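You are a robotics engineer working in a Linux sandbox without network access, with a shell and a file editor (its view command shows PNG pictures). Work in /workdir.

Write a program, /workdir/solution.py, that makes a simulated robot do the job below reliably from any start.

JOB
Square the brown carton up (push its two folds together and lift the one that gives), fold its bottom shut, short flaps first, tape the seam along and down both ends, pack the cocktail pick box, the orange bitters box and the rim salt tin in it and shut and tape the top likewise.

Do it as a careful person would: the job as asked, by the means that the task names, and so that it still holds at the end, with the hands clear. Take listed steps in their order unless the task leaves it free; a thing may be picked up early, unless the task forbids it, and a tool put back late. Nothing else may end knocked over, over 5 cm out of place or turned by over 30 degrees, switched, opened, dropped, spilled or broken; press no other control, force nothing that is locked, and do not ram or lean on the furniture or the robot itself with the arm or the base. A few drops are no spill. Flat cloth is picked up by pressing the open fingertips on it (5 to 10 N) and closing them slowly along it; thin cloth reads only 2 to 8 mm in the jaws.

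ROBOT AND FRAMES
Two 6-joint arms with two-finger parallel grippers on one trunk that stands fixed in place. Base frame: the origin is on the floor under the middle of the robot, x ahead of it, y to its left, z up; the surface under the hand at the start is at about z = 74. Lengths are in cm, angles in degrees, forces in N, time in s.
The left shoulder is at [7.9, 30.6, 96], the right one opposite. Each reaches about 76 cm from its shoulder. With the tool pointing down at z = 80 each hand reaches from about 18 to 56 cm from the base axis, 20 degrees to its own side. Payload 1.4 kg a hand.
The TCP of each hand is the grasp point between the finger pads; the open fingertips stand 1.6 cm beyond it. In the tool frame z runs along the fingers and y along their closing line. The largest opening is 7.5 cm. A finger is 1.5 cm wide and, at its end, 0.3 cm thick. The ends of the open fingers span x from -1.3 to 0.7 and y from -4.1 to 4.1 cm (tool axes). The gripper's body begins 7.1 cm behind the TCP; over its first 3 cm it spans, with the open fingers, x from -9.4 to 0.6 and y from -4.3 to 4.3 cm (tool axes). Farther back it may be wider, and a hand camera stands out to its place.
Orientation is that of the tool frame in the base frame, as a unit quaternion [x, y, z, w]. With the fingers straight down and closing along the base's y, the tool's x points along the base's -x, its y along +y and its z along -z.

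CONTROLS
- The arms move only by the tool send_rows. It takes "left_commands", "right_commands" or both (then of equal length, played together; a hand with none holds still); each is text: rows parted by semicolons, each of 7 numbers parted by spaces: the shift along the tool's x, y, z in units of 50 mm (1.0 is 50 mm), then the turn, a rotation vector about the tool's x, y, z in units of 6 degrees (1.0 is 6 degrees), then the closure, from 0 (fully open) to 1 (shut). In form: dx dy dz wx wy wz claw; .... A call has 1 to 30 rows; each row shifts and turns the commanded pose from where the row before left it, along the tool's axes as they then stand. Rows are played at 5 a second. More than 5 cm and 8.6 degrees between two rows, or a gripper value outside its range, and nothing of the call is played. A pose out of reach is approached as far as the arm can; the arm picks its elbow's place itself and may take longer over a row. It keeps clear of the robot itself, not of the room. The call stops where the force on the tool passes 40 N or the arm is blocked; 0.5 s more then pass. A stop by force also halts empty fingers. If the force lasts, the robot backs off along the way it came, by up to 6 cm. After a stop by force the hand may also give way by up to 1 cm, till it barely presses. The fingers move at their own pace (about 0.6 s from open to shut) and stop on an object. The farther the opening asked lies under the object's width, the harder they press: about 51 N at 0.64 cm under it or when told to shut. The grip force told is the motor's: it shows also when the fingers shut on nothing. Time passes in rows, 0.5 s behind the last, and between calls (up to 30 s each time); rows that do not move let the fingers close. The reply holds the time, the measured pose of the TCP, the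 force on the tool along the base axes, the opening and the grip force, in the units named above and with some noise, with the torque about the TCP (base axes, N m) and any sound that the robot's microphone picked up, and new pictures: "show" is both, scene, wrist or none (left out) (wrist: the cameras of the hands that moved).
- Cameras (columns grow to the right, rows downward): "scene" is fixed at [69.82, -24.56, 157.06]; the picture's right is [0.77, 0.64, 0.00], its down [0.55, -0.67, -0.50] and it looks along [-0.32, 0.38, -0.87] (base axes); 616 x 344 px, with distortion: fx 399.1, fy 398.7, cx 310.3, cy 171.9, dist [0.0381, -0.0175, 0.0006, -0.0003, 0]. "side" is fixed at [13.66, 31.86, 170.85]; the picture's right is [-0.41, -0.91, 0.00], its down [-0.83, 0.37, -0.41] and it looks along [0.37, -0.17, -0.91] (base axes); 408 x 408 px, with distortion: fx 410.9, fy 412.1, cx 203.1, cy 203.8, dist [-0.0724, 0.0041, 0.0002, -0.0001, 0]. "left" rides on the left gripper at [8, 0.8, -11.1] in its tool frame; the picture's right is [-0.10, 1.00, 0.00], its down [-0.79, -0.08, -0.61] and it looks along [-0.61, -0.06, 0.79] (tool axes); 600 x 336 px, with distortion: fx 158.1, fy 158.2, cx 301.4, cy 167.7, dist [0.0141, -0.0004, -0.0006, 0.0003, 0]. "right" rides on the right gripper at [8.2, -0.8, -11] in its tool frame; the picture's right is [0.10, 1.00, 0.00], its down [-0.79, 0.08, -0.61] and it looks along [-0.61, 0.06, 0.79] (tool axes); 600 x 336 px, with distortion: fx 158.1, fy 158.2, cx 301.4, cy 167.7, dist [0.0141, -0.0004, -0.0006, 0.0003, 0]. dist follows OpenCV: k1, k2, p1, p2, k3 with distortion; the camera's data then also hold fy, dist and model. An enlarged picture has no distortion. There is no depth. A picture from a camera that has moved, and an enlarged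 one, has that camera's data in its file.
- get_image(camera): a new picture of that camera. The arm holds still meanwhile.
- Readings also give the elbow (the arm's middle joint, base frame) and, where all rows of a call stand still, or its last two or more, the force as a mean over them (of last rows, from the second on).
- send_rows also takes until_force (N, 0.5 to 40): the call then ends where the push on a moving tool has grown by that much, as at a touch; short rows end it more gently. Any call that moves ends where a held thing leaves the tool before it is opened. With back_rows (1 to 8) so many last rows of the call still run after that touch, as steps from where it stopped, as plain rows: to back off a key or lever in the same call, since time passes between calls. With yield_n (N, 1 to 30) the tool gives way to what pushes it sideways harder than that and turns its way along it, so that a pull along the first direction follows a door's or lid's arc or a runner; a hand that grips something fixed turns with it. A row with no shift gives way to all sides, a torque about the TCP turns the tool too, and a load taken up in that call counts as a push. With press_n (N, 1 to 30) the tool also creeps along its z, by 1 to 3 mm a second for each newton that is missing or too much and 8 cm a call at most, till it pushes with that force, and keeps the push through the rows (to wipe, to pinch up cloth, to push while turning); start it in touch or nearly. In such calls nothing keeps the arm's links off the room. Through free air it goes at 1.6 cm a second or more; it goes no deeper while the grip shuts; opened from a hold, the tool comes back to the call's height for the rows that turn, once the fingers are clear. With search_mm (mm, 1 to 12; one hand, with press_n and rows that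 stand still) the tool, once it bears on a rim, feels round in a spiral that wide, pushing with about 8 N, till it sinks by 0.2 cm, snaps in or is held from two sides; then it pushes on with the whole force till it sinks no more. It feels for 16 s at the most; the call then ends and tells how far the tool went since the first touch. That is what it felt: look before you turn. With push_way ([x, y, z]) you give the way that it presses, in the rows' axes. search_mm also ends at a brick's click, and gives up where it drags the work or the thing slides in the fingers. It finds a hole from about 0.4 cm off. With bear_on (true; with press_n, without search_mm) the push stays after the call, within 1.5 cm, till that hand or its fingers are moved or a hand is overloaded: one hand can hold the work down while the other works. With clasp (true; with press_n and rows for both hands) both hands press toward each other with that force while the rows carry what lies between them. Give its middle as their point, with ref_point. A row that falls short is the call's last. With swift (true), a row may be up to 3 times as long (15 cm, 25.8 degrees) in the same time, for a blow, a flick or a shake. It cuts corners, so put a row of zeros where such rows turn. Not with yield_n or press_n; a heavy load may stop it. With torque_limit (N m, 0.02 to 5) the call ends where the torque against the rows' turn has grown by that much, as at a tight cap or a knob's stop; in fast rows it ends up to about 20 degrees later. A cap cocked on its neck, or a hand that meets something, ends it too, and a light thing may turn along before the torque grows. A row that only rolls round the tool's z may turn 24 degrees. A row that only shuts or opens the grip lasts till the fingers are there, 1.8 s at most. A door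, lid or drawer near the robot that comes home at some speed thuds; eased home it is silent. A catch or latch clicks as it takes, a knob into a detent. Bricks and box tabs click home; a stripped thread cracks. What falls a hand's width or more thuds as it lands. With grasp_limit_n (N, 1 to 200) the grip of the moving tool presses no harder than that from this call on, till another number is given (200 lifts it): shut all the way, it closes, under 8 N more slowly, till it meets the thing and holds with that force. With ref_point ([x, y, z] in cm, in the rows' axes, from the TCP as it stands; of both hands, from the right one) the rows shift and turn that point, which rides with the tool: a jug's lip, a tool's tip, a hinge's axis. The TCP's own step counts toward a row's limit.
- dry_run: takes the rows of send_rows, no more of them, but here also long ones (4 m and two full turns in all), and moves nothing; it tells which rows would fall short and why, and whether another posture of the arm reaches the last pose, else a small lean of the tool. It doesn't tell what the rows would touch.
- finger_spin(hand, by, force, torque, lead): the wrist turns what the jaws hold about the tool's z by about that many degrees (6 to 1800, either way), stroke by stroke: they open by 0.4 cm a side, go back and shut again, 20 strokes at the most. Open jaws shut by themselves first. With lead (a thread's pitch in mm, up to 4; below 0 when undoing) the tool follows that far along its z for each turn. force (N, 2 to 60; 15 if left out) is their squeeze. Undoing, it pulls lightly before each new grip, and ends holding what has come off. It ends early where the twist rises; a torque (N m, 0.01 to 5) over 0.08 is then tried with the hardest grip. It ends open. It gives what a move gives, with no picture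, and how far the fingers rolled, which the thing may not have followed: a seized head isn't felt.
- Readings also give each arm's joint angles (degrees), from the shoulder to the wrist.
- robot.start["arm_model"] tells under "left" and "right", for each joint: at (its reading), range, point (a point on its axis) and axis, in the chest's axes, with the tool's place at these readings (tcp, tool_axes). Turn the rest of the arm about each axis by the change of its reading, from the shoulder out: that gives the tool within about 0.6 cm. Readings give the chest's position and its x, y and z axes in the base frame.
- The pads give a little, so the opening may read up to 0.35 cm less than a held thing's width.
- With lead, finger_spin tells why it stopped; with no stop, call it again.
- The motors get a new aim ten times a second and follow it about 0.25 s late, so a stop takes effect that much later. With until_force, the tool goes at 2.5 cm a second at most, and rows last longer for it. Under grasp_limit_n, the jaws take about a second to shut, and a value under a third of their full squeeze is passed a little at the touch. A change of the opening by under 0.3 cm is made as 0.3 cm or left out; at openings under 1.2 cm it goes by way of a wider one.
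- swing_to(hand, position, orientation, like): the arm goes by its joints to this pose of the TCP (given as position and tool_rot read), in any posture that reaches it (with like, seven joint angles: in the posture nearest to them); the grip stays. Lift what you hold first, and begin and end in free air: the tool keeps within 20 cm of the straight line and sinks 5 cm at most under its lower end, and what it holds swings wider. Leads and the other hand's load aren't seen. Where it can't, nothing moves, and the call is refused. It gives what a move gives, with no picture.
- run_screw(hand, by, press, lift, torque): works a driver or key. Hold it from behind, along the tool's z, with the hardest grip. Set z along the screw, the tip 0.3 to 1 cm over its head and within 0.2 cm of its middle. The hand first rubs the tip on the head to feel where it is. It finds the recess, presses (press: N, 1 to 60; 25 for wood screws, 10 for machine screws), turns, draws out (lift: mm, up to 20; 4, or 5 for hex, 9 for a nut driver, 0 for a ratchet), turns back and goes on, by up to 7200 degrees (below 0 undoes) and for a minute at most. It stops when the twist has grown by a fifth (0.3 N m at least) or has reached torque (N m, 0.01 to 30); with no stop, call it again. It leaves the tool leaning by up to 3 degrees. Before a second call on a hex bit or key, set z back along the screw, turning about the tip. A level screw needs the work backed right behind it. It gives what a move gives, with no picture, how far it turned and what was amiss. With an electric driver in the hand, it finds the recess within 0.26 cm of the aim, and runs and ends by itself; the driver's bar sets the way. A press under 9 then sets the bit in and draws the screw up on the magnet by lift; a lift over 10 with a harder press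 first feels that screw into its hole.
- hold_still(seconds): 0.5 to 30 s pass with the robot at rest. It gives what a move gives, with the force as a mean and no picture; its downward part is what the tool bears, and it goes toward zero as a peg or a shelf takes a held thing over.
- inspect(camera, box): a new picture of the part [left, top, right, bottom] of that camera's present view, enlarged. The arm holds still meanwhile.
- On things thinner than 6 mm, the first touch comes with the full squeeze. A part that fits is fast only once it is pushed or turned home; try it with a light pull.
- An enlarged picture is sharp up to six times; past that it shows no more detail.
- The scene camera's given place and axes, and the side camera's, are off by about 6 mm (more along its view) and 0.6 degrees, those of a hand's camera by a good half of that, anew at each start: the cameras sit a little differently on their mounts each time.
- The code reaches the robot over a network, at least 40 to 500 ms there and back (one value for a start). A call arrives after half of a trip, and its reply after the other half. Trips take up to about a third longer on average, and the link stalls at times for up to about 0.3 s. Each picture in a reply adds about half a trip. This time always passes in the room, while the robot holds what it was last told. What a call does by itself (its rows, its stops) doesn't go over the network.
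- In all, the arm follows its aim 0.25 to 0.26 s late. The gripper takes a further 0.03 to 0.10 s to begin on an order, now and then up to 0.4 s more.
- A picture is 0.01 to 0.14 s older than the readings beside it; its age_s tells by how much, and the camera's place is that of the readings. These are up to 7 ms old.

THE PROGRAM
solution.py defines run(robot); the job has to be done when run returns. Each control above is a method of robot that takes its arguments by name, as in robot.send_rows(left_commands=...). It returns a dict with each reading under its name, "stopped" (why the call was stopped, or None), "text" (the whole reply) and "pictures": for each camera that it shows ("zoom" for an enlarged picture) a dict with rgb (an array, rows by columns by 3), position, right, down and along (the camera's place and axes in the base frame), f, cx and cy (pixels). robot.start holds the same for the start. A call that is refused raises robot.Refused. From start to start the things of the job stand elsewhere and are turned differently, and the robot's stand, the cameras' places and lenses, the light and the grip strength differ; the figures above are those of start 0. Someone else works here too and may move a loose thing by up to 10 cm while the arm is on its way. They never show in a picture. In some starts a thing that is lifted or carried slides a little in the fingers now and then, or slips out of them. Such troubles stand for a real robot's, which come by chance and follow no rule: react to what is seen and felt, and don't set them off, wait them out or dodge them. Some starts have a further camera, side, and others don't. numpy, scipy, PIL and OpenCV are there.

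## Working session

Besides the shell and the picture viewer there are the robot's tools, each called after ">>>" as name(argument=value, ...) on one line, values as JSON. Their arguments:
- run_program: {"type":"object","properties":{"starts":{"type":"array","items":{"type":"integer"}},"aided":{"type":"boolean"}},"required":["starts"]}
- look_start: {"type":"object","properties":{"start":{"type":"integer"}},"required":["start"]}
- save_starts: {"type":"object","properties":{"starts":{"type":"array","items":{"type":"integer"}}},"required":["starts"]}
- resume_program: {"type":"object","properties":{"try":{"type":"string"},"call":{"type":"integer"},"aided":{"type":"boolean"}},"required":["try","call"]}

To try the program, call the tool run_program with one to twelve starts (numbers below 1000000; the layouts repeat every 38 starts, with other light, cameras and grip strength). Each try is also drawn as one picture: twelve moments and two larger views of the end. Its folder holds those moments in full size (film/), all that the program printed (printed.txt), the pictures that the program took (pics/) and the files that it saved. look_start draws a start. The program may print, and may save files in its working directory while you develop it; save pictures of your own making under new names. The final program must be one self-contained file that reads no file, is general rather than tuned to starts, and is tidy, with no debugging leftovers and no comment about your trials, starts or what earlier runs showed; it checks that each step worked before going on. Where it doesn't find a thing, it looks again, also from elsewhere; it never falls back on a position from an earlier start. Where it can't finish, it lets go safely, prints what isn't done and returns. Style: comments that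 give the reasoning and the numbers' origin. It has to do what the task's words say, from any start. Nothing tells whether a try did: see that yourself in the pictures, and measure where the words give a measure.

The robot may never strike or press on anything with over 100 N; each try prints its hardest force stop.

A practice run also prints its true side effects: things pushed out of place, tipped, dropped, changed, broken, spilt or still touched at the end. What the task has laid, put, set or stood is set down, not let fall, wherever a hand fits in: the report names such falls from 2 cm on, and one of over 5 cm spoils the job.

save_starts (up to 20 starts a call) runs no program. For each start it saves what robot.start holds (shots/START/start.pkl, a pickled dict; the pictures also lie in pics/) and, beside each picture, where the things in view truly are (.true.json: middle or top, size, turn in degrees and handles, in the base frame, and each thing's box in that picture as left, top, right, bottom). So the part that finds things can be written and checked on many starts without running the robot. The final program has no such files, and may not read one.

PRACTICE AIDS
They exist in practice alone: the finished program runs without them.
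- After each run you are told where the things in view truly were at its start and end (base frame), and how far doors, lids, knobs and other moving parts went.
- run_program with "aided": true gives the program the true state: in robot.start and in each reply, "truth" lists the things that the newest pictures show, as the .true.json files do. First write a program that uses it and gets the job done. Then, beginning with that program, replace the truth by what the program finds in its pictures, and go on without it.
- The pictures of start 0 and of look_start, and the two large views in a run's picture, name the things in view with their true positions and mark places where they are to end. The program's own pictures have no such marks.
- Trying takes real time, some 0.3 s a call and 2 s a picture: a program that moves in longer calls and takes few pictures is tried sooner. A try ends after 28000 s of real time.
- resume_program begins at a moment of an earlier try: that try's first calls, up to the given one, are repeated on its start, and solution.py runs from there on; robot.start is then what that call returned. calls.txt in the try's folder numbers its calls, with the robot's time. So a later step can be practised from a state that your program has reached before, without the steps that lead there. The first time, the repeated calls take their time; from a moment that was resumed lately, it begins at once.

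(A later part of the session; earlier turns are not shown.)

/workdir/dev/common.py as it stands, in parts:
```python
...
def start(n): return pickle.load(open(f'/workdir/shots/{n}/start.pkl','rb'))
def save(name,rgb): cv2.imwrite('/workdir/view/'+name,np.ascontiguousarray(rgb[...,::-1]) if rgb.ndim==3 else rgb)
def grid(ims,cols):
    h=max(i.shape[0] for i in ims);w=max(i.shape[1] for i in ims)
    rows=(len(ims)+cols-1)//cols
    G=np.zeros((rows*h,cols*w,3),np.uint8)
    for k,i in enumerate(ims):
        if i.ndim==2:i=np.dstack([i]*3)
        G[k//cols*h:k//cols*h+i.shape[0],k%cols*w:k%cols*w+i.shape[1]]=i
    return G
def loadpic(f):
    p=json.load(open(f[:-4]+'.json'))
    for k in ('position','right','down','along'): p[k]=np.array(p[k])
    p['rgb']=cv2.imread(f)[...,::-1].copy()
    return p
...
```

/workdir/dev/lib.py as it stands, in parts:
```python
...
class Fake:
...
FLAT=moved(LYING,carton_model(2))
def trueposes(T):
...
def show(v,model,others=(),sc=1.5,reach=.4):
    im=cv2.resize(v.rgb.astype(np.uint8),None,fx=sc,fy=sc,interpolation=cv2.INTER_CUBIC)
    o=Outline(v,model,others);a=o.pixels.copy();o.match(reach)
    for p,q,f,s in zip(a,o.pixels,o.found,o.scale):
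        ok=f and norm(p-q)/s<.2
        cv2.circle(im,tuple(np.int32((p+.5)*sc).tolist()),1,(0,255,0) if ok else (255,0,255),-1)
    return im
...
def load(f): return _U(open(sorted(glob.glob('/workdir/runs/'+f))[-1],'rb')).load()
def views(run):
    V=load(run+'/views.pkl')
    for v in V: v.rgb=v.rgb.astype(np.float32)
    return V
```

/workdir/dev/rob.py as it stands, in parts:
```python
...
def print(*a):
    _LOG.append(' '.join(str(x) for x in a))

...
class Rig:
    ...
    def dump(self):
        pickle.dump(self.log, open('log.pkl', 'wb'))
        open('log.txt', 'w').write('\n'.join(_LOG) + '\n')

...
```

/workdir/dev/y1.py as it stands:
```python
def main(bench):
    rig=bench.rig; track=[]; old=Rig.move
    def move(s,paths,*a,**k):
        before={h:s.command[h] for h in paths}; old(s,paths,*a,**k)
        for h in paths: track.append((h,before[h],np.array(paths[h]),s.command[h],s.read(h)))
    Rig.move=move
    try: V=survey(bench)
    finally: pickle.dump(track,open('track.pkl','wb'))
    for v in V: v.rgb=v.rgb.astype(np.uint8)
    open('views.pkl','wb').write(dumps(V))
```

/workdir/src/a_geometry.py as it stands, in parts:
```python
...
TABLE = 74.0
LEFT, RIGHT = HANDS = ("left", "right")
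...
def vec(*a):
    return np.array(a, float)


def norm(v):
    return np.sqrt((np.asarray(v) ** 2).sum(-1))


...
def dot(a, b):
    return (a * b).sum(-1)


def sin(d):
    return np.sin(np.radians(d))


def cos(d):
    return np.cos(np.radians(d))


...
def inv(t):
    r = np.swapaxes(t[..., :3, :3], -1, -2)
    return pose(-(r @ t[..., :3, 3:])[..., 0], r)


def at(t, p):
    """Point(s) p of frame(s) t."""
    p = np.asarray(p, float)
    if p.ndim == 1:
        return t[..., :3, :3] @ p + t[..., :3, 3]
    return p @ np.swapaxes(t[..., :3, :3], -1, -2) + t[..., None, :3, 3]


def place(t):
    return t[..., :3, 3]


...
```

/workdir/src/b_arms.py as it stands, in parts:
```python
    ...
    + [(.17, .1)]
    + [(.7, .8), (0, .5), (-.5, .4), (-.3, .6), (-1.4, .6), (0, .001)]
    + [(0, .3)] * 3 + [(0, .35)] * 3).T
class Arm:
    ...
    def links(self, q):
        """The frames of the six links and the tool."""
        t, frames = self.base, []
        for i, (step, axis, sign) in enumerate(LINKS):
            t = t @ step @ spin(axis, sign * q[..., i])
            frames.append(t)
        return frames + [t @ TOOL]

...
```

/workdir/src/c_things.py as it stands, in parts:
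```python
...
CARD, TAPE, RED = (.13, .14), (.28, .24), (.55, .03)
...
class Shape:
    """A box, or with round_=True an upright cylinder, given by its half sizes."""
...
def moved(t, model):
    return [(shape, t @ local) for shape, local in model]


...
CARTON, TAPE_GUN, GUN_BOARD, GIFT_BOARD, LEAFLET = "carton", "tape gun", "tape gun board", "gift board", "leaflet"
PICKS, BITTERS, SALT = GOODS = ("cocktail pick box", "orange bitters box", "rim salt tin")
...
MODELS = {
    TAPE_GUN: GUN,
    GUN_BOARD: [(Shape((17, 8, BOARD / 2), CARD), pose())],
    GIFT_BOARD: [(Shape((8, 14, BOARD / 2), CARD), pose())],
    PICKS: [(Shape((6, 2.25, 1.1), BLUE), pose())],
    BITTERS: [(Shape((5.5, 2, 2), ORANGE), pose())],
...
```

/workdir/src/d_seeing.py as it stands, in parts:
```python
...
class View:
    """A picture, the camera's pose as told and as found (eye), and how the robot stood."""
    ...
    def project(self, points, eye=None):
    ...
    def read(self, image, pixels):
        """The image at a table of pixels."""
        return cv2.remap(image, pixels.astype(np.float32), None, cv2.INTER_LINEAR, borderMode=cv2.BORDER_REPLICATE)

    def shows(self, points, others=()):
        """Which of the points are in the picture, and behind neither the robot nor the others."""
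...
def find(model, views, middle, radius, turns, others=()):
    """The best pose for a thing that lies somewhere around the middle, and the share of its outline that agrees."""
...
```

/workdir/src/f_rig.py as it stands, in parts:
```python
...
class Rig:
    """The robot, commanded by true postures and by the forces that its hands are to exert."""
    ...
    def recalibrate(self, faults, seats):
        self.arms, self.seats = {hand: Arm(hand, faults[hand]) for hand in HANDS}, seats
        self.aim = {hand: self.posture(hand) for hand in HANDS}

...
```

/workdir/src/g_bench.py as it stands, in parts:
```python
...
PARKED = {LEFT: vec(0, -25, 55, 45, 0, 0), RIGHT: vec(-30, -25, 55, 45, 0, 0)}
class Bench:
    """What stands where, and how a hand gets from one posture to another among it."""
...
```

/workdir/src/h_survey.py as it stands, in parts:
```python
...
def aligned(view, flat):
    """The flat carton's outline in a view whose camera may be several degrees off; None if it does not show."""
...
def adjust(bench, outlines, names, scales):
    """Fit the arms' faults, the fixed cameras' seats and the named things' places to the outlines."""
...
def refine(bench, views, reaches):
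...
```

>>> run_program(starts=[16,9,21,13,7,3], aided=true)

```text
start 16: the program ran to its end; ended at 113 s after 57 calls; force stops 0; side effects: none; picture: runs/038_start16/film.png
truly, at the start (base frame, cm): brown carton middle [31.0, 29.6, 74.2], turned -60.0 degrees; cocktail pick box middle [8.4, 53.8, 76.0], turned -136.0 degrees; brown carton inside top [27.1, 27.4, 81.8], turned -60.0 degrees; orange bitters box middle [14.6, 47.3, 76.9], turned -136.0 degrees; rim salt tin middle [2.0, 60.5, 76.8], turned -136.0 degrees; gift board middle [8.1, 54.2, 74.4], turned -136.0 degrees; brown carton left wall middle [29.5, 32.2, 74.8], turned to 2.0 degrees (shut 90.0, open 0.0); brown carton left bottom flap middle [22.1, 28.0, 74.8], turned to 0.0 degrees (shut 90.0, open 0.0); brown carton left top flap middle [36.9, 36.4, 74.8], turned to 0.0 degrees (shut 90.0, open 0.0); brown carton front bottom flap middle [23.3, 25.2, 74.2], turned to 0.0 degrees (shut 90.0, open 0.0); brown carton front top flap middle [38.7, 34.0, 74.2], turned to 0.0 degrees (shut 90.0, open 0.0)
truly, at the end (base frame, cm): cocktail pick box middle [8.4, 53.8, 76.0], turned -136.0 degrees; brown carton inside top [27.1, 27.4, 81.8], turned -60.0 degrees; orange bitters box middle [14.6, 47.3, 76.9], turned -136.0 degrees; rim salt tin middle [2.0, 60.5, 76.8], turned -136.0 degrees
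truly, parts that move: brown carton left wall turns from 90 (shut) to 0 (open) degrees: 2 at the start, 2 to 2 on the way, 2 at the end; brown carton left bottom flap turns from 90 (shut) to 0 (open) degrees: 0 at the start, 0 to 0 on the way, 0 at the end; brown carton left top flap turns from 90 (shut) to 0 (open) degrees: 0 at the start, 0 to 0 on the way, 0 at the end; brown carton front bottom flap turns from 90 (shut) to 0 (open) degrees: 0 at the start, 0 to 0 on the way, 0 at the end; brown carton front top flap turns from 90 (shut) to 0 (open) degrees: 0 at the start, 0 to 0 on the way, 0 at the end; brown carton back top flap turns from 90 (shut) to 0 (open) degrees: 0 at the start, 0 to 0 on the way, 0 at the end; brown carton back wall turns from 90 (shut) to 0 (open) degrees: 178 at the start, 178 to 178 on the way, 178 at the end; brown carton right top flap turns from 90 (shut) to 0 (open) degrees: -0 at the start, -0 to -0 on the way, -0 at the end

start 9: the program ran to its end; ended at 123 s after 58 calls; force stops 0; side effects: none; picture: runs/038_start9/film.png
truly, at the start (base frame, cm): brown carton middle [26.5, -16.3, 74.2], turned -139.0 degrees; cocktail pick box middle [48.6, -1.2, 76.0], turned 33.0 degrees; brown carton inside top [23.6, -13.0, 81.8], turned -139.0 degrees; orange bitters box middle [43.7, 6.4, 76.9], turned 33.0 degrees; rim salt tin middle [53.7, -9.0, 76.8], turned 33.0 degrees; brown carton front top flap middle [32.4, -23.0, 74.2], turned to 0.0 degrees (shut 90.0, open 0.0); brown carton left top flap middle [34.4, -20.7, 74.8], turned to 0.0 degrees (shut 90.0, open 0.0); brown carton back top flap middle [21.2, -32.9, 75.1], turned to 0.0 degrees (shut 90.0, open 0.0); brown carton left wall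 middle [28.8, -14.3, 74.8], turned to 2.0 degrees (shut 90.0, open 0.0); brown carton left bottom flap middle [23.1, -8.0, 74.8], turned to 0.0 degrees (shut 90.0, open 0.0); brown carton back wall middle [15.3, -26.3, 75.1], turned to 178.0 degrees (shut 90.0, open 0.0); brown carton front bottom flap middle [20.6, -9.7, 74.2], turned to 0.0 degrees (shut 90.0, open 0.0); brown carton back bottom flap middle [9.4, -19.6, 75.1], turned to 0.0 degrees (shut 90.0, open 0.0); gift board middle [48.9, -1.6, 74.4], turned 33.0 degrees; carton leaflet middle [50.1, -49.7, 87.3], turned -142.0 degrees
truly, at the end (base frame, cm): brown carton middle [26.5, -16.3, 74.2], turned -139.0 degrees; cocktail pick box middle [48.6, -1.2, 76.0], turned 33.0 degrees; brown carton inside top [23.6, -13.0, 81.8], turned -139.0 degrees; orange bitters box middle [43.7, 6.4, 76.9], turned 33.0 degrees; rim salt tin middle [53.7, -9.0, 76.8], turned 33.0 degrees
truly, parts that move: brown carton front top flap turns from 90 (shut) to 0 (open) degrees: 0 at the start, 0 to 0 on the way, 0 at the end; brown carton left top flap turns from 90 (shut) to 0 (open) degrees: 0 at the start, 0 to 0 on the way, 0 at the end; brown carton back top flap turns from 90 (shut) to 0 (open) degrees: 0 at the start, 0 to 0 on the way, 0 at the end; brown carton left wall turns from 90 (shut) to 0 (open) degrees: 2 at the start, 2 to 2 on the way, 2 at the end; brown carton left bottom flap turns from 90 (shut) to 0 (open) degrees: 0 at the start, 0 to 0 on the way, 0 at the end; brown carton back wall turns from 90 (shut) to 0 (open) degrees: 178 at the start, 178 to 178 on the way, 178 at the end; brown carton front bottom flap turns from 90 (shut) to 0 (open) degrees: 0 at the start, 0 to 0 on the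 way, 0 at the end; brown carton back bottom flap turns from 90 (shut) to 0 (open) degrees: 0 at the start, 0 to 0 on the way, 0 at the end

start 21: the program ran to its end; ended at 127 s after 58 calls; force stops 0; side effects: none; picture: runs/038_start21/film.png
truly, at the start (base frame, cm): brown carton middle [34.8, 12.3, 74.2], turned -90.0 degrees; cocktail pick box middle [43.9, 40.0, 76.0], turned -80.0 degrees; brown carton inside top [30.3, 12.3, 81.8], turned -90.0 degrees; orange bitters box middle [52.8, 41.5, 76.9], turned -80.0 degrees; rim salt tin middle [34.7, 38.4, 76.8], turned -80.0 degrees; brown carton back bottom flap middle [25.9, -2.7, 75.1], turned to 0.0 degrees (shut 90.0, open 0.0); brown carton back wall middle [34.8, -2.7, 75.1], turned to 178.0 degrees (shut 90.0, open 0.0); brown carton front bottom flap middle [25.9, 12.3, 74.2], turned to 0.0 degrees (shut 90.0, open 0.0); brown carton left bottom flap middle [26.3, 15.3, 74.8], turned to 0.0 degrees (shut 90.0, open 0.0); brown carton left wall middle [34.8, 15.3, 74.8], turned to 2.0 degrees (shut 90.0, open 0.0); brown carton back top flap middle [43.7, -2.7, 75.1], turned to 0.0 degrees (shut 90.0, open 0.0); brown carton front top flap middle [43.7, 12.3, 74.2], turned to 0.0 degrees (shut 90.0, open 0.0); brown carton left top flap middle [43.3, 15.3, 74.8], turned to 0.0 degrees (shut 90.0, open 0.0); red tape gun middle [37.3, -28.9, 77.8], turned 0.0 degrees; tape gun board middle [37.8, -29.2, 74.4], turned -90.0 degrees; gift board middle [43.4, 39.9, 74.4], turned -80.0 degrees
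truly, at the end (base frame, cm): cocktail pick box middle [43.9, 40.0, 76.0], turned -80.0 degrees; brown carton inside top [30.3, 12.3, 81.8], turned -90.0 degrees; orange bitters box middle [52.8, 41.5, 76.9], turned -80.0 degrees; rim salt tin middle [34.7, 38.4, 76.8], turned -80.0 degrees
truly, parts that move: brown carton back bottom flap turns from 90 (shut) to 0 (open) degrees: 0 at the start, 0 to 0 on the way, 0 at the end; brown carton back wall turns from 90 (shut) to 0 (open) degrees: 178 at the start, 178 to 178 on the way, 178 at the end; brown carton front bottom flap turns from 90 (shut) to 0 (open) degrees: 0 at the start, 0 to 0 on the way, 0 at the end; brown carton left bottom flap turns from 90 (shut) to 0 (open) degrees: 0 at the start, 0 to 0 on the way, 0 at the end; brown carton left wall turns from 90 (shut) to 0 (open) degrees: 2 at the start, 2 to 2 on the way, 2 at the end; brown carton back top flap turns from 90 (shut) to 0 (open) degrees: 0 at the start, 0 to 0 on the way, 0 at the end; brown carton front top flap turns from 90 (shut) to 0 (open) degrees: 0 at the start, 0 to 0 on the way, 0 at the end; brown carton left top flap turns from 90 (shut) to 0 (open) degrees: 0 at the start, 0 to 0 on the way, 0 at the end

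start 13: the program ran to its end; ended at 5 s after 1 calls; force stops 0; side effects: none; picture: runs/038_start13/film.png
truly, at the start (base frame, cm): brown carton middle [34.8, -2.7, 74.2], turned -90.0 degrees; cocktail pick box middle [41.3, 26.2, 76.0], turned -94.0 degrees; brown carton inside top [30.3, -2.7, 81.8], turned -90.0 degrees; orange bitters box middle [50.3, 25.6, 76.9], turned -94.0 degrees; rim salt tin middle [32.0, 26.8, 76.8], turned -94.0 degrees; gift board middle [40.8, 26.2, 74.4], turned -94.0 degrees; red tape gun middle [37.4, -43.9, 77.8], turned 0.0 degrees; brown carton back top flap middle [43.7, -17.7, 75.1], turned to 0.0 degrees (shut 90.0, open 0.0); brown carton back wall middle [34.8, -17.7, 75.1], turned to 178.0 degrees (shut 90.0, open 0.0); tape gun board middle [37.8, -44.2, 74.4], turned -90.0 degrees; brown carton back bottom flap middle [25.9, -17.7, 75.1], turned to 0.0 degrees (shut 90.0, open 0.0); brown carton left wall middle [34.8, 0.3, 74.8], turned to 2.0 degrees (shut 90.0, open 0.0); brown carton left top flap middle [43.3, 0.3, 74.8], turned to 0.0 degrees (shut 90.0, open 0.0); brown carton left bottom flap middle [26.3, 0.3, 74.8], turned to 0.0 degrees (shut 90.0, open 0.0); brown carton front top flap middle [43.7, -2.7, 74.2], turned to 0.0 degrees (shut 90.0, open 0.0); brown carton front bottom flap middle [25.9, -2.7, 74.2], turned to 0.0 degrees (shut 90.0, open 0.0)
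truly, at the end (base frame, cm): brown carton middle [34.8, -2.7, 74.2], turned -90.0 degrees; cocktail pick box middle [41.3, 26.2, 76.0], turned -94.0 degrees; brown carton inside top [30.3, -2.7, 81.8], turned -90.0 degrees; orange bitters box middle [50.3, 25.6, 76.9], turned -94.0 degrees; rim salt tin middle [32.0, 26.8, 76.8], turned -94.0 degrees
truly, parts that move: brown carton back top flap turns from 90 (shut) to 0 (open) degrees: 0 at the start, 0 to 0 on the way, 0 at the end; brown carton back wall turns from 90 (shut) to 0 (open) degrees: 178 at the start, 178 to 178 on the way, 178 at the end; brown carton back bottom flap turns from 90 (shut) to 0 (open) degrees: 0 at the start, 0 to 0 on the way, 0 at the end; brown carton left wall turns from 90 (shut) to 0 (open) degrees: 2 at the start, 2 to 2 on the way, 2 at the end; brown carton left top flap turns from 90 (shut) to 0 (open) degrees: 0 at the start, 0 to 0 on the way, 0 at the end; brown carton left bottom flap turns from 90 (shut) to 0 (open) degrees: 0 at the start, 0 to 0 on the way, 0 at the end; brown carton front top flap turns from 90 (shut) to 0 (open) degrees: 0 at the start, 0 to 0 on the way, 0 at the end; brown carton front bottom flap turns from 90 (shut) to 0 (open) degrees: 0 at the start, 0 to 0 on the way, 0 at the end

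start 7: the program ran to its end; ended at 136 s after 59 calls; force stops 0; side effects: none; picture: runs/038_start7/film.png
truly, at the start (base frame, cm): brown carton middle [41.3, 7.4, 74.2], turned -50.0 degrees; cocktail pick box middle [38.1, 35.5, 76.0], turned 94.0 degrees; brown carton inside top [37.8, 4.5, 81.8], turned -50.0 degrees; orange bitters box middle [29.1, 35.0, 76.9], turned 94.0 degrees; rim salt tin middle [47.4, 36.1, 76.8], turned 94.0 degrees; brown carton left bottom flap middle [32.8, 4.2, 74.8], turned to 0.0 degrees (shut 90.0, open 0.0); brown carton front bottom flap middle [34.5, 1.7, 74.2], turned to 0.0 degrees (shut 90.0, open 0.0); gift board middle [38.6, 35.6, 74.4], turned 94.0 degrees; brown carton left wall middle [39.3, 9.7, 74.8], turned to 2.0 degrees (shut 90.0, open 0.0); brown carton back bottom flap middle [44.1, -9.8, 75.1], turned to 0.0 degrees (shut 90.0, open 0.0); brown carton left top flap middle [45.9, 15.1, 74.8], turned to 0.0 degrees (shut 90.0, open 0.0); brown carton back wall middle [50.9, -4.1, 75.1], turned to 178.0 degrees (shut 90.0, open 0.0); brown carton front top flap middle [48.1, 13.1, 74.2], turned to 0.0 degrees (shut 90.0, open 0.0); brown carton back top flap middle [57.7, 1.5, 75.1], turned to 0.0 degrees (shut 90.0, open 0.0); red tape gun middle [43.4, -33.6, 77.8], turned 2.0 degrees; tape gun board middle [43.9, -33.9, 74.4], turned -88.0 degrees
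truly, at the end (base frame, cm): cocktail pick box middle [38.1, 35.5, 76.0], turned 94.0 degrees; brown carton inside top [37.8, 4.5, 81.8], turned -50.0 degrees; orange bitters box middle [29.1, 35.0, 76.9], turned 94.0 degrees; rim salt tin middle [47.4, 36.1, 76.8], turned 94.0 degrees
truly, parts that move: brown carton left bottom flap turns from 90 (shut) to 0 (open) degrees: 0 at the start, 0 to 0 on the way, 0 at the end; brown carton front bottom flap turns from 90 (shut) to 0 (open) degrees: 0 at the start, 0 to 0 on the way, 0 at the end; brown carton left wall turns from 90 (shut) to 0 (open) degrees: 2 at the start, 2 to 2 on the way, 2 at the end; brown carton back bottom flap turns from 90 (shut) to 0 (open) degrees: 0 at the start, 0 to 0 on the way, 0 at the end; brown carton left top flap turns from 90 (shut) to 0 (open) degrees: 0 at the start, 0 to 0 on the way, 0 at the end; brown carton back wall turns from 90 (shut) to 0 (open) degrees: 178 at the start, 178 to 178 on the way, 178 at the end; brown carton front top flap turns from 90 (shut) to 0 (open) degrees: 0 at the start, 0 to 0 on the way, 0 at the end; brown carton back top flap turns from 90 (shut) to 0 (open) degrees: 0 at the start, 0 to 0 on the way, 0 at the end

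start 3: the program ran to its end; ended at 113 s after 58 calls; force stops 0; side effects: none; picture: runs/038_start3/film.png
truly, at the start (base frame, cm): cocktail pick box middle [58.7, -1.2, 76.0], turned -112.0 degrees; brown carton inside top [32.2, -12.7, 81.8], turned -139.0 degrees; orange bitters box middle [67.0, -4.6, 76.9], turned -112.0 degrees; rim salt tin middle [50.0, 2.2, 76.8], turned -112.0 degrees; brown carton back wall middle [23.8, -25.9, 75.1], turned to 178.0 degrees (shut 90.0, open 0.0); brown carton back top flap middle [29.6, -32.6, 75.1], turned to 0.0 degrees (shut 90.0, open 0.0); brown carton left bottom flap middle [31.8, -7.7, 74.8], turned to 0.0 degrees (shut 90.0, open 0.0); brown carton right top flap middle [27.1, -34.3, 74.4], turned to -0.0 degrees (shut 90.0, open 0.0); brown carton front top flap middle [40.9, -22.8, 74.2], turned to 0.0 degrees (shut 90.0, open 0.0); brown carton front bottom flap middle [29.3, -9.4, 74.2], turned to 0.0 degrees (shut 90.0, open 0.0); brown carton left wall middle [37.4, -14.1, 74.8], turned to 2.0 degrees (shut 90.0, open 0.0); brown carton left top flap middle [42.9, -20.5, 74.8], turned to 0.0 degrees (shut 90.0, open 0.0); brown carton back bottom flap middle [18.0, -19.2, 75.1], turned to 0.0 degrees (shut 90.0, open 0.0); gift board middle [58.2, -1.1, 74.4], turned -112.0 degrees; carton leaflet middle [56.0, -53.5, 87.3], turned -131.0 degrees; red tape gun middle [8.6, -52.9, 77.8], turned -30.0 degrees
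truly, at the end (base frame, cm): cocktail pick box middle [58.7, -1.2, 76.0], turned -112.0 degrees; brown carton inside top [32.2, -12.7, 81.8], turned -139.0 degrees; orange bitters box middle [67.0, -4.6, 76.9], turned -112.0 degrees; rim salt tin middle [50.0, 2.2, 76.8], turned -112.0 degrees
truly, parts that move: brown carton back wall turns from 90 (shut) to 0 (open) degrees: 178 at the start, 178 to 178 on the way, 178 at the end; brown carton back top flap turns from 90 (shut) to 0 (open) degrees: 0 at the start, 0 to 0 on the way, 0 at the end; brown carton left bottom flap turns from 90 (shut) to 0 (open) degrees: 0 at the start, 0 to 0 on the way, 0 at the end; brown carton right top flap turns from 90 (shut) to 0 (open) degrees: -0 at the start, -0 to -0 on the way, -0 at the end; brown carton front top flap turns from 90 (shut) to 0 (open) degrees: 0 at the start, 0 to 0 on the way, 0 at the end; brown carton front bottom flap turns from 90 (shut) to 0 (open) degrees: 0 at the start, 0 to 0 on the way, 0 at the end; brown carton left wall turns from 90 (shut) to 0 (open) degrees: 2 at the start, 2 to 2 on the way, 2 at the end; brown carton left top flap turns from 90 (shut) to 0 (open) degrees: 0 at the start, 0 to 0 on the way, 0 at the end
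```

```bash
cd /workdir/dev; tail -n 2 ../runs/038_start13/log.txt; python3 -c "
from lib import *
c,T=load('038_start13/calls.pkl');r=c[0][2];s=start(13)
for h in HANDS: print(s[h+'_position'],s[h+'_joint angles'],r[h+'_position'],r[h+'_joint angles'])
"; python3 t4.py 038_start16 038_start9 038_start21 038_start7 038_start3
```

```text
<run_path>.Blocked: stopped in row 20 (left hand): the arm was blocked; the commanded pose is now the measured one

[37.18, 23.12, 95.32] [11.1, 19.9, 0.0, 87.1, 72.8, 90.2, 10.9] [40.7, 27.6, 129.65] [3.5, -10.7, 0.0, 64.5, 54.2, 90.1, 3.7]
[39.98, -30.15, 95.38] [-0.1, 24.6, 0.0, 80.4, 74.6, 90.3, -0.3] [38.99, -42.4, 130.17] [-20.3, -10.1, 0.0, 63.7, 53.3, 90.4, -0.3]
038_start16 ssllllllllllllrrrrrrrrrrrr 4.9 s 5.9
0.50 0.40 0.21 0.37 0.66 0.59 12.8 14.5
   [ 1. -0.] -0.8 [1.2 0.1] -0.1 [ 0.9 -0.3] -0.0 [ 54.9 -49. ] -89.0 [ 0.9 -0.1] 0.9 [ 2.1 -0.8] 25.0 [ 0.9 -0.2] -42.7
   14 9 8 11 11 10 10 16 21 13 11 10 18 12 11 7 9 9 8 7 8 9 7 22 12 11
   [ 0.04 -0.13 -0.07 -2.23 -0.51  1.17  0.03  0.06  0.02  0.55  0.86  0.5   0.17 -0.05 -0.13 -0.1   0.07 -0.74  0.   -0.22  0.17 -0.11  0.23 -0.2  -0.06]
   [ 0.14  0.33  0.35  0.26 -0.97 -2.7   0.03  0.04  0.03  0.32  0.84  0.5   0.17  0.68  0.19 -0.49 -0.06 -1.52  0.   -0.4  -0.03  0.33 -0.14  0.06  0.18]
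038_start9 ssl.lll.llllllrrrrrr..rrrr 4.9 s 5.6
0.32 0.74 0.64 0.29 0.55 0.73 12.5 14.0
   [1.  0.2] 0.3 [ 0.7 -1.4] 23.2 [51.2 55.2] -13.0 [1.3 0.2] 0.0 [1.2 0.2] -0.2 [1.2 0.2] 0.0 [ 0.9 -0.1] -35.1
   10 5 22 5 9 13 7 4 5 7 10 8 8 9 7 7 12 14 14 15 7 9 7 15 7 11
   [ 0.02  0.06  0.2  -2.73 -0.17 -0.93  0.03  0.04  0.03  0.31  0.8   0.5   0.17 -0.13  0.21 -0.39 -0.28 -1.33  0.   -0.17 -0.02  0.43  0.13 -0.17 -0.07]
   [-0.28  0.29  0.18 -1.74  1.72 -1.89  0.03  0.03  0.02  0.48  0.82  0.5   0.17  0.31 -0.14 -0.08 -0.24 -1.37 -0.    0.01  0.42  0.2  -0.03 -0.12 -0.11]
038_start21 ssllllllllllllrrrrrrrrrrrr 4.2 s 5.2
0.62 0.60 0.62 0.26 0.78 0.72 12.3 13.9
   [0.9 0.3] -0.0 [1.4 0.2] -0.3 [0.9 0.1] -0.3 [ -7.1 -69. ] -10.3 [1.  0.5] -0.6 [0.9 0.6] -0.0 [1.  0.6] 74.5
   10 7 20 12 4 10 6 9 13 10 9 12 6 10 12 10 13 12 12 8 8 8 8 12 17 14
   [-0.38 -0.29 -0.12 -0.71  1.95  1.12  0.03  0.05  0.02  0.46  1.01  0.5   0.17  0.28 -0.09 -0.34 -0.11 -0.8  -0.   -0.04  0.22 -0.56 -0.17 -0.32 -0.23]
   [ 0.17  0.18 -0.28 -1.17 -0.14  1.87  0.03  0.04  0.02  0.32  0.78  0.5   0.17  0.21  0.05 -0.31 -0.05 -1.06  0.   -0.07 -0.23  0.72  0.    0.12  0.13]
038_start7 ssllllllllllllrrrrrrrrrrrr 4.2 s 5.1
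0.49 0.69 0.60 0.35 0.86 0.65 10.5 12.0
   [ 0.9 -0.1] -0.1 [ 1.2 -0.2] -0.2 [ 0.8 -0.3] 0.1 [0.8 0.1] -0.2 [0.7 0. ] -0.3 [ 0.7 -0.1] -0.3 [ 0.6 -0.2] -88.7
   8 9 12 10 12 11 12 14 9 12 10 9 8 12 12 16 6 7 15 9 5 12 6 7 9 9
   [-0.01  0.89 -0.21  1.05  0.51  0.81  0.03  0.02  0.02  0.4   0.84  0.5   0.17  0.96 -0.18 -0.34  0.23 -1.61  0.   -0.22  0.03  0.01 -0.27 -0.12 -0.01]
   [ 0.43 -0.42 -0.14 -2.66 -1.58  0.39  0.03  0.04  0.02  0.31  0.96  0.5   0.17 -0.54  0.02 -0.52  0.25 -0.71  0.   -0.04  0.09 -0.36 -0.29 -0.08 -0.04]
038_start3 ssl.llllllllllrrrrrrrrrrrr 4.1 s 4.8
0.12 0.76 0.15 0.33 0.62 0.73 10.6 12.7
   [ 0.8 -0.1] -0.3 [59.1 50.7] 47.3 [53.2 51.2] 8.3 [ 1. -0.] 0.3 [ 1.  -0.2] -0.4 [-23.2 -62.5] 9.0 [ 0.7 -0.4] -71.1
   14 5 8 18 7 26 14 9 11 7 9 4 13 8 10 10 7 11 8 12 8 7 13 17 12 17
   [-0.25  0.35  0.02 -2.    0.95 -2.7   0.03  0.04  0.01  0.45  0.8   0.5   0.17 -0.    0.15 -0.51 -0.17 -1.53 -0.   -0.03  0.5   0.54 -0.52 -0.07 -0.05]
   [ 0.06  0.36  0.61  0.23 -1.04  2.39  0.03  0.01  0.02  0.31  1.    0.5   0.17  1.01 -0.06 -0.15  0.22 -1.2   0.   -0.09 -0.01 -0.34  0.    0.24  0.24]
```

View /workdir/view/p.png

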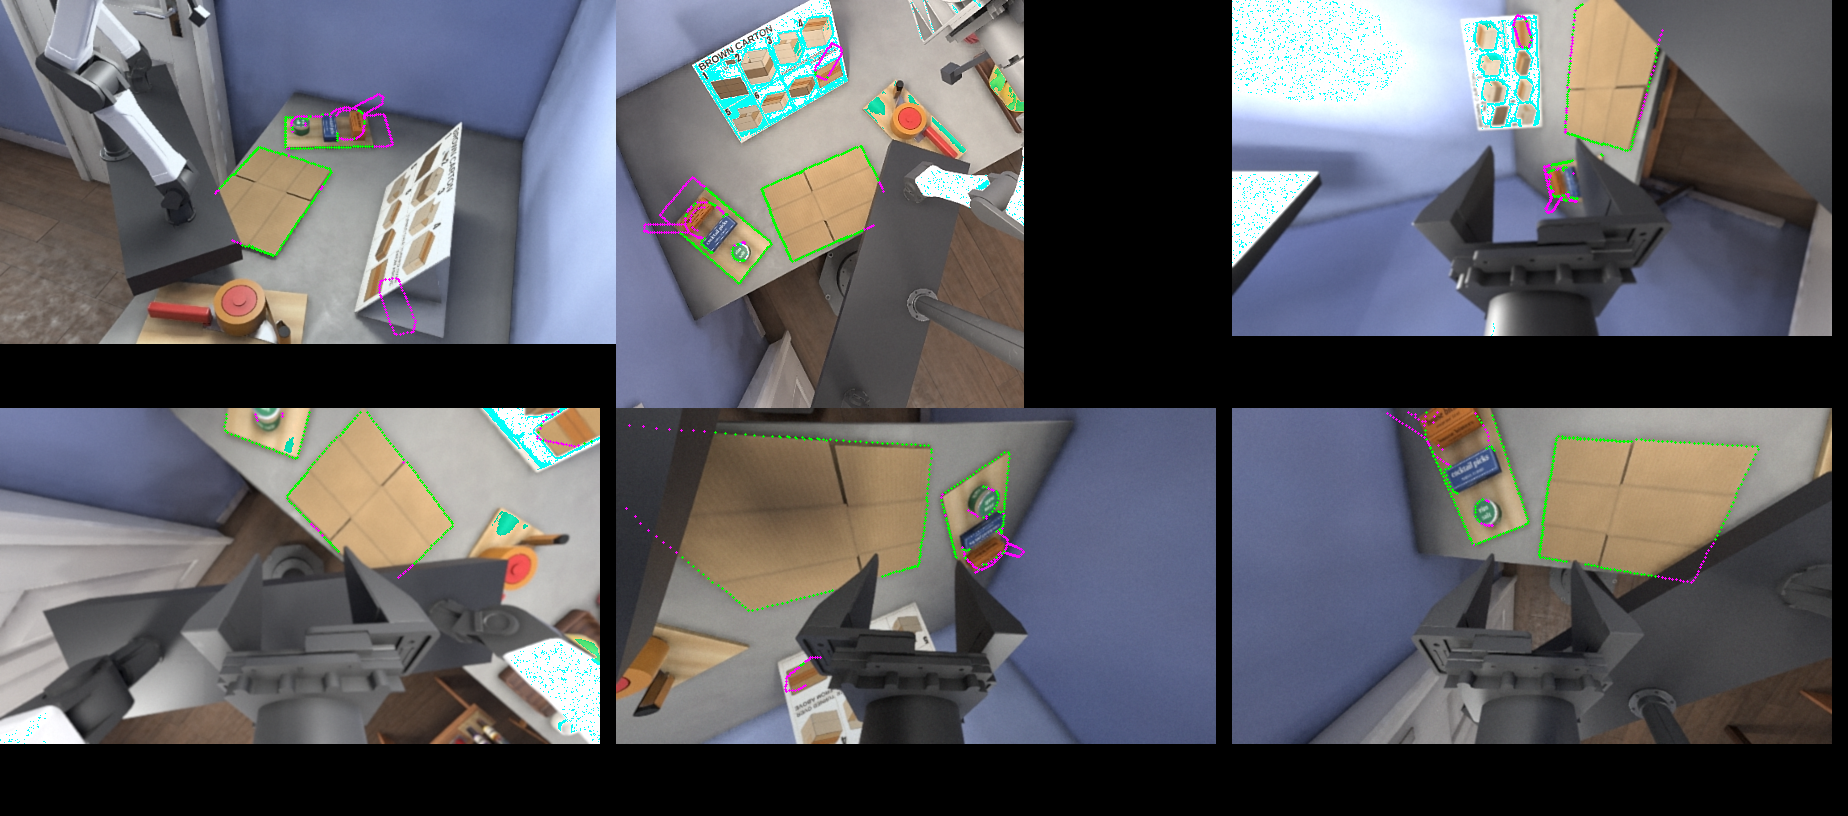

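```bash
cd /workdir/dev; sed -i 's/\[(.7, .8), (0, .5), (-.5, .4), (-.3, .6), (-1.4, .6), (0, .001)\]/[(0, .6), (0, .4), (-.35, .3), (0, .5), (-1.2, .5), (0, .001)]/' ../src/b_arms.py; sed -i 's/v.rgb.astype(np.uint8)/v.rgb.clip(0,255).astype(np.uint8)/' lib.py y1.py
cat > t5.py <<'E'
from lib import *
def note(*a): print(*a)
print(start(13)['pictures']['side']['position'],[np.int32(start(n)['pictures']['side']['position']).tolist() for n in range(38) if 'side' in start(n)['pictures'] and start(n)['pictures']['side']['position'][2]<160])
for run in ['037_start0','038_start16','038_start9','038_start21','038_start7','038_start3']:
    n=int(run.split('start')[1]);V=views(run);calls,T=load(run+'/calls.pkl');P=trueposes(T)
    files=sorted(glob.glob(f'/workdir/runs/{run}/pics/*.png'))
    for v in V:   # undo the overflow of the saved pictures
        f=[f for f in files if norm(json.load(open(f[:-4]+'.json'))['position']-place(v.told))<.02][-1];p=loadpic(f);w=View(v.camera,p,v.stance);v.rgb,v.chroma=w.rgb,w.chroma
    bench=Bench(Rig(Fake(n%38)));rig=bench.rig;rig.robot=None;rig.reply={k:v for k,v in rig.reply.items() if k!='pictures'}
    flat,share=find(FLAT,V[:1],vec(35,0,TABLE),45,range(-80,81,8))
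    bench.poses[CARTON],bench.models[CARTON]=flat,FLAT
    O=[aligned(v,flat) for v in V];adjust(bench,[o for o in O if o],[CARTON],(3,1,.3));refine(bench,V,(1,.4))
    E=bench.poses[CARTON]@inv(P[CARTON]);bench.poses={k:E@t for k,t in P.items()};refine(bench,V,(1,.4,.3))
    pickle.dump(([dict(v.__dict__) for v in V],bench.poses,{h:rig.arms[h].faults for h in HANDS},rig.seats,T,E),open(f'/tmp/sv{n}.pkl','wb'))
    Q=bench.poses;a=np.arange(0,360,30);ring=np.stack([cos(a),sin(a),0*a],1)
    spots=dict(table=at(Q[CARTON],ring*(.5,8,0)+(15,-7,0)),card=at(Q[CARTON],ring*4+(3,-12,1)),board=at(Q[GUN_BOARD],ring+(-12,5,.45)),red=at(Q[TAPE_GUN],ring*2.5+(3.3,.75,2.5)),tape=at(Q[TAPE_GUN],ring*4.6+(3.3,.75,2.4)),bit=at(Q[BITTERS],ring*(4,1.2,0)+(0,0,2)),pick=at(Q[PICKS],ring*(4,1.5,0)+(0,0,1.1)),tin=at(Q[SALT],ring*2+(0,0,1.9)))
    for c in ('scene','left','right'):
        s='%2d %s '%(n,c[0])
        for k,p in spots.items():
            x=np.concatenate([v.read(v.chroma,v.project(p)[None])[0][v.shows(p)] for v in V if v.camera==c])
            s+=' %s %3d %3d'%(k,*(100*np.median(x,0))) if len(x) else ' %s   -   -'%k
        print(s)
E
python3 t5.py; cp ../runs/038_start13/film.png ../view/p.png; python3 -c "
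import cv2;i=cv2.imread('/workdir/view/p.png');print(i.shape);cv2.imwrite('/workdir/view/p.png',i[-480:])"
```

```text
[  0.01 -13.36 207.29] []
 0 s  table   1   2 card  10  13 board  10  12 red  49   2 tape  21  25 bit  27  22 pick  -7 -15 tin -23   8
 0 l  table   3   4 card  13  14 board  11  14 red  56   4 tape  25  21 bit  30  23 pick  -5 -13 tin -16   8
 0 r  table   2   2 card  11  13 board  12  12 red  46   0 tape  20  16 bit  29  23 pick  -6 -14 tin -14   4
16 s  table   0   0 card   9   9 board   1   1 red  15   2 tape  17  17 bit  19  21 pick  -6 -12 tin -18   6
16 l  table   3   4 card  13  15 board  11  15 red  57   3 tape  25  22 bit  28  21 pick   4   1 tin -25  12
16 r  table   0   2 card   9  13 board   8  13 red  51   1 tape  21  20 bit  22  16 pick   0  -3 tin  -9  -2
 9 s  table   0   2 card  10  13 board   -   - red  42   3 tape  19  18 bit  26  19 pick  -7 -13 tin -15   8
 9 l  table   2   3 card  12  13 board   -   - red  43   7 tape  20  10 bit  32  23 pick  -6 -15 tin -17   4
 9 r  table   3   2 card  14  13 board   -   - red  56   1 tape  26  20 bit  34  23 pick  -5 -16 tin -17   8
21 s  table   0   0 card   8  12 board   8  11 red  47   2 tape  19  23 bit  26  22 pick  -9 -18 tin -25  10
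21 l  table   0   0 card   8  12 board   7  12 red  47   1 tape  18  17 bit  26  20 pick  -8 -15 tin -22   6
21 r  table   0   0 card   8  12 board   7  11 red  45   0 tape  18  16 bit  26  20 pick  -8 -16 tin -16   5
 7 s  table   2   2 card  12  14 board   -   - red  48   2 tape  23  22 bit  31  22 pick  -6 -14 tin -22  12
 7 l  table   3   3 card  13  14 board  12  14 red  52   3 tape  25  16 bit  32  22 pick  -4 -12 tin -17   9
 7 r  table   1   3 card  10  14 board  10  14 red  53   2 tape  22  22 bit  28  21 pick  -6 -12 tin -11   5
 3 s  table   0   0 card   8  12 board  10   9 red  33   0 tape  16  17 bit  28  21 pick  -9 -18 tin -15   8
 3 l  table   1   1 card  10  12 board   1   0 red  37   2 tape  18  13 bit  29  19 pick  -6 -15 tin -22   9
 3 r  table   0   1 card  10  12 board   -   - red  55   1 tape  21  23 bit  29  21 pick  -7 -16 tin -18   8
(1000, 1280, 3)
```

View /workdir/view/p.png

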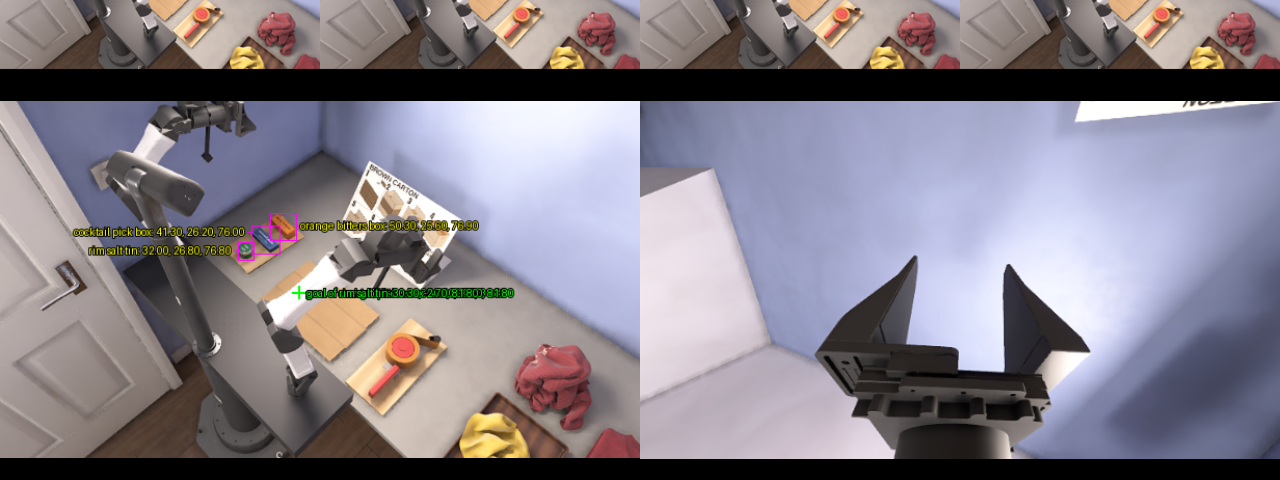

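```bash
cd /workdir/dev; python3 -c "
from lib import *
c,T=load('038_start13/calls.pkl');r=c[0][2];print({k:v for k,v in r.items() if k!='truth'})
rig=Rig(Fake(13));q=rig.read(LEFT);rig.reply=r;print((rig.read(LEFT)-q)/(PARKED[LEFT]-q))
print([np.int32(place(f)).tolist() for f in rig.arms[LEFT].links(rig.read(LEFT))])
V=views('038_start21');save('p.png',grid([loadpic(f)['rgb'] for f in [glob.glob('/workdir/runs/038_start%d/pics/*4_left.png'%n)[0] for n in ()]]+[loadpic(sorted(glob.glob('/workdir/runs/038_start%d/pics/*_left.png'%n))[1])['rgb'] for n in (21,3,9,16)],2))
"
```

```text
{'stopped': 'stopped in row 20 (left hand): the arm was blocked; the commanded pose is now the measured one', 'time': 4.5, 'left_position': [40.7, 27.6, 129.65], 'left_tool_rot': [-0.001, 0.809, -0.037, 0.587], 'left_ft_force': [-0.7, 0.0, -0.8], 'left_wrist_torque': [0.01, -0.01, -0.01], 'left_width': 7.49, 'left_gripper_force': 0.0, 'left_joint angles': [3.5, -10.7, 0.0, 64.5, 54.2, 90.1, 3.7], 'left_elbow': [3.11, 30.2, 121.9], 'right_position': [38.99, -42.4, 130.17], 'right_tool_rot': [0.142, 0.791, -0.109, 0.585], 'right_ft_force': [0.3, 0.9, -0.9], 'right_wrist_torque': [0.0, -0.02, -0.03], 'right_width': 7.49, 'right_gripper_force': 0.1, 'right_joint angles': [-20.3, -10.1, 0.0, 63.7, 53.3, 90.4, -0.3], 'right_elbow': [3.5, -29.1, 121.99], "left joints allow a turn about the tool's z of": [120.0, -110.0], "right joints allow a turn about the tool's z of": [120.0, -120.0], 'the left forearm leant on something, up to 32 N': '', 'chest position': [-0.01, 0.01, 96.0], 'chest axes': [[1.0, -0.0001, 0.0002], [0.0001, 1.0, -0.0001], [-0.0002, 0.0001, 1.0]], 'stops so far': 1, 'stopped in row 20 (left hand)': 'the arm was blocked; the commanded pose is now the measured one'}
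[0.69 0.68 0.7  0.67 1.27 0.66]
[[6, 30, 95], [7, 29, 95], [2, 30, 121], [18, 29, 141], [25, 28, 139], [25, 28, 139], [39, 27, 130]]
```

View /workdir/view/p.png

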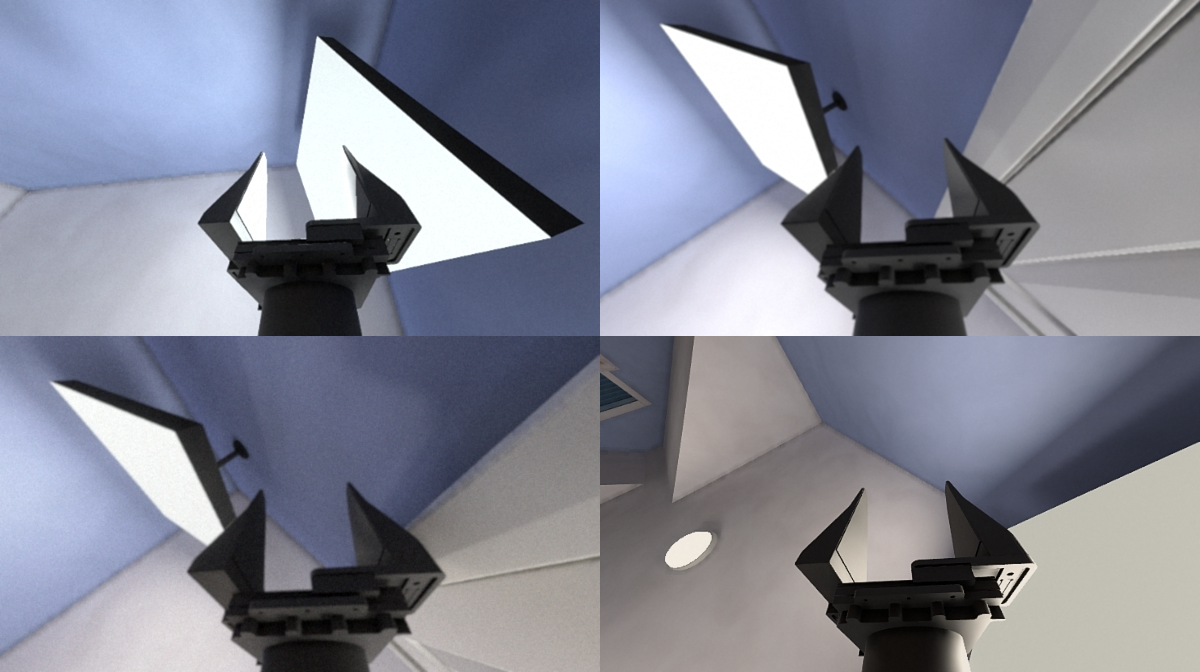

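```bash
cd /workdir
cat >> dev/lib.py <<'E'
def note(*a): print(*a)
def sv(n):
    D,poses,faults,seats,T,E=pickle.load(open(f'/tmp/sv{n}.pkl','rb'));V=[]
    for d in D: v=View.__new__(View);v.__dict__.update(d);V.append(v)
    b=Bench(Rig(Fake(n%38)));b.rig.recalibrate(faults,seats);b.poses=poses;b.models[CARTON]=FLAT
    return b,V,T,E
def crop(v,P,half,size=300,model=None):
    u=v.project(P);r=half*v.focus[0]/dot(P-place(v.eye),v.eye[:3,2]);k=size/2/r
    M=np.array([[k,0,size/2-k*u[0]],[0,k,size/2-k*u[1]]]);im=cv2.warpAffine(v.rgb.clip(0,255).astype(np.uint8),M,(size,size),flags=cv2.INTER_CUBIC)
    for sh,t in model or []:
        if not hasattr(sh,'points'): sh=Shape(sh.half,CARD,sh.round)
        for p in v.project(at(t,sh.points)): cv2.circle(im,tuple(np.int32(np.round(M@[*p,1])).tolist()),1,(0,255,255),-1)
    return im
E
cd dev; cat > t6.py <<'E'
from lib import *
ims={}
for n in (0,21,7):
    b,V,T,E=sv(n)
    for k,half in ((SALT,5),(BITTERS,8),(TAPE_GUN,17)):
        P=place(b.poses[k]);W=[v for v in V if v.shows(P+np.array([[1,0,0],[-1,0,0],[0,1,0],[0,-1,0.]])*half*.6).all()];W.sort(key=lambda v:norm(P-place(v.eye))/v.focus[0])
        ims.setdefault(k,[]).extend(crop(v,P,half,model=moved(b.poses[k],MODELS[k])) for v in W[:2])
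save('p.png',grid(sum(ims.values(),[]),6))
E
python3 t6.py
```

```text
(no output)
```

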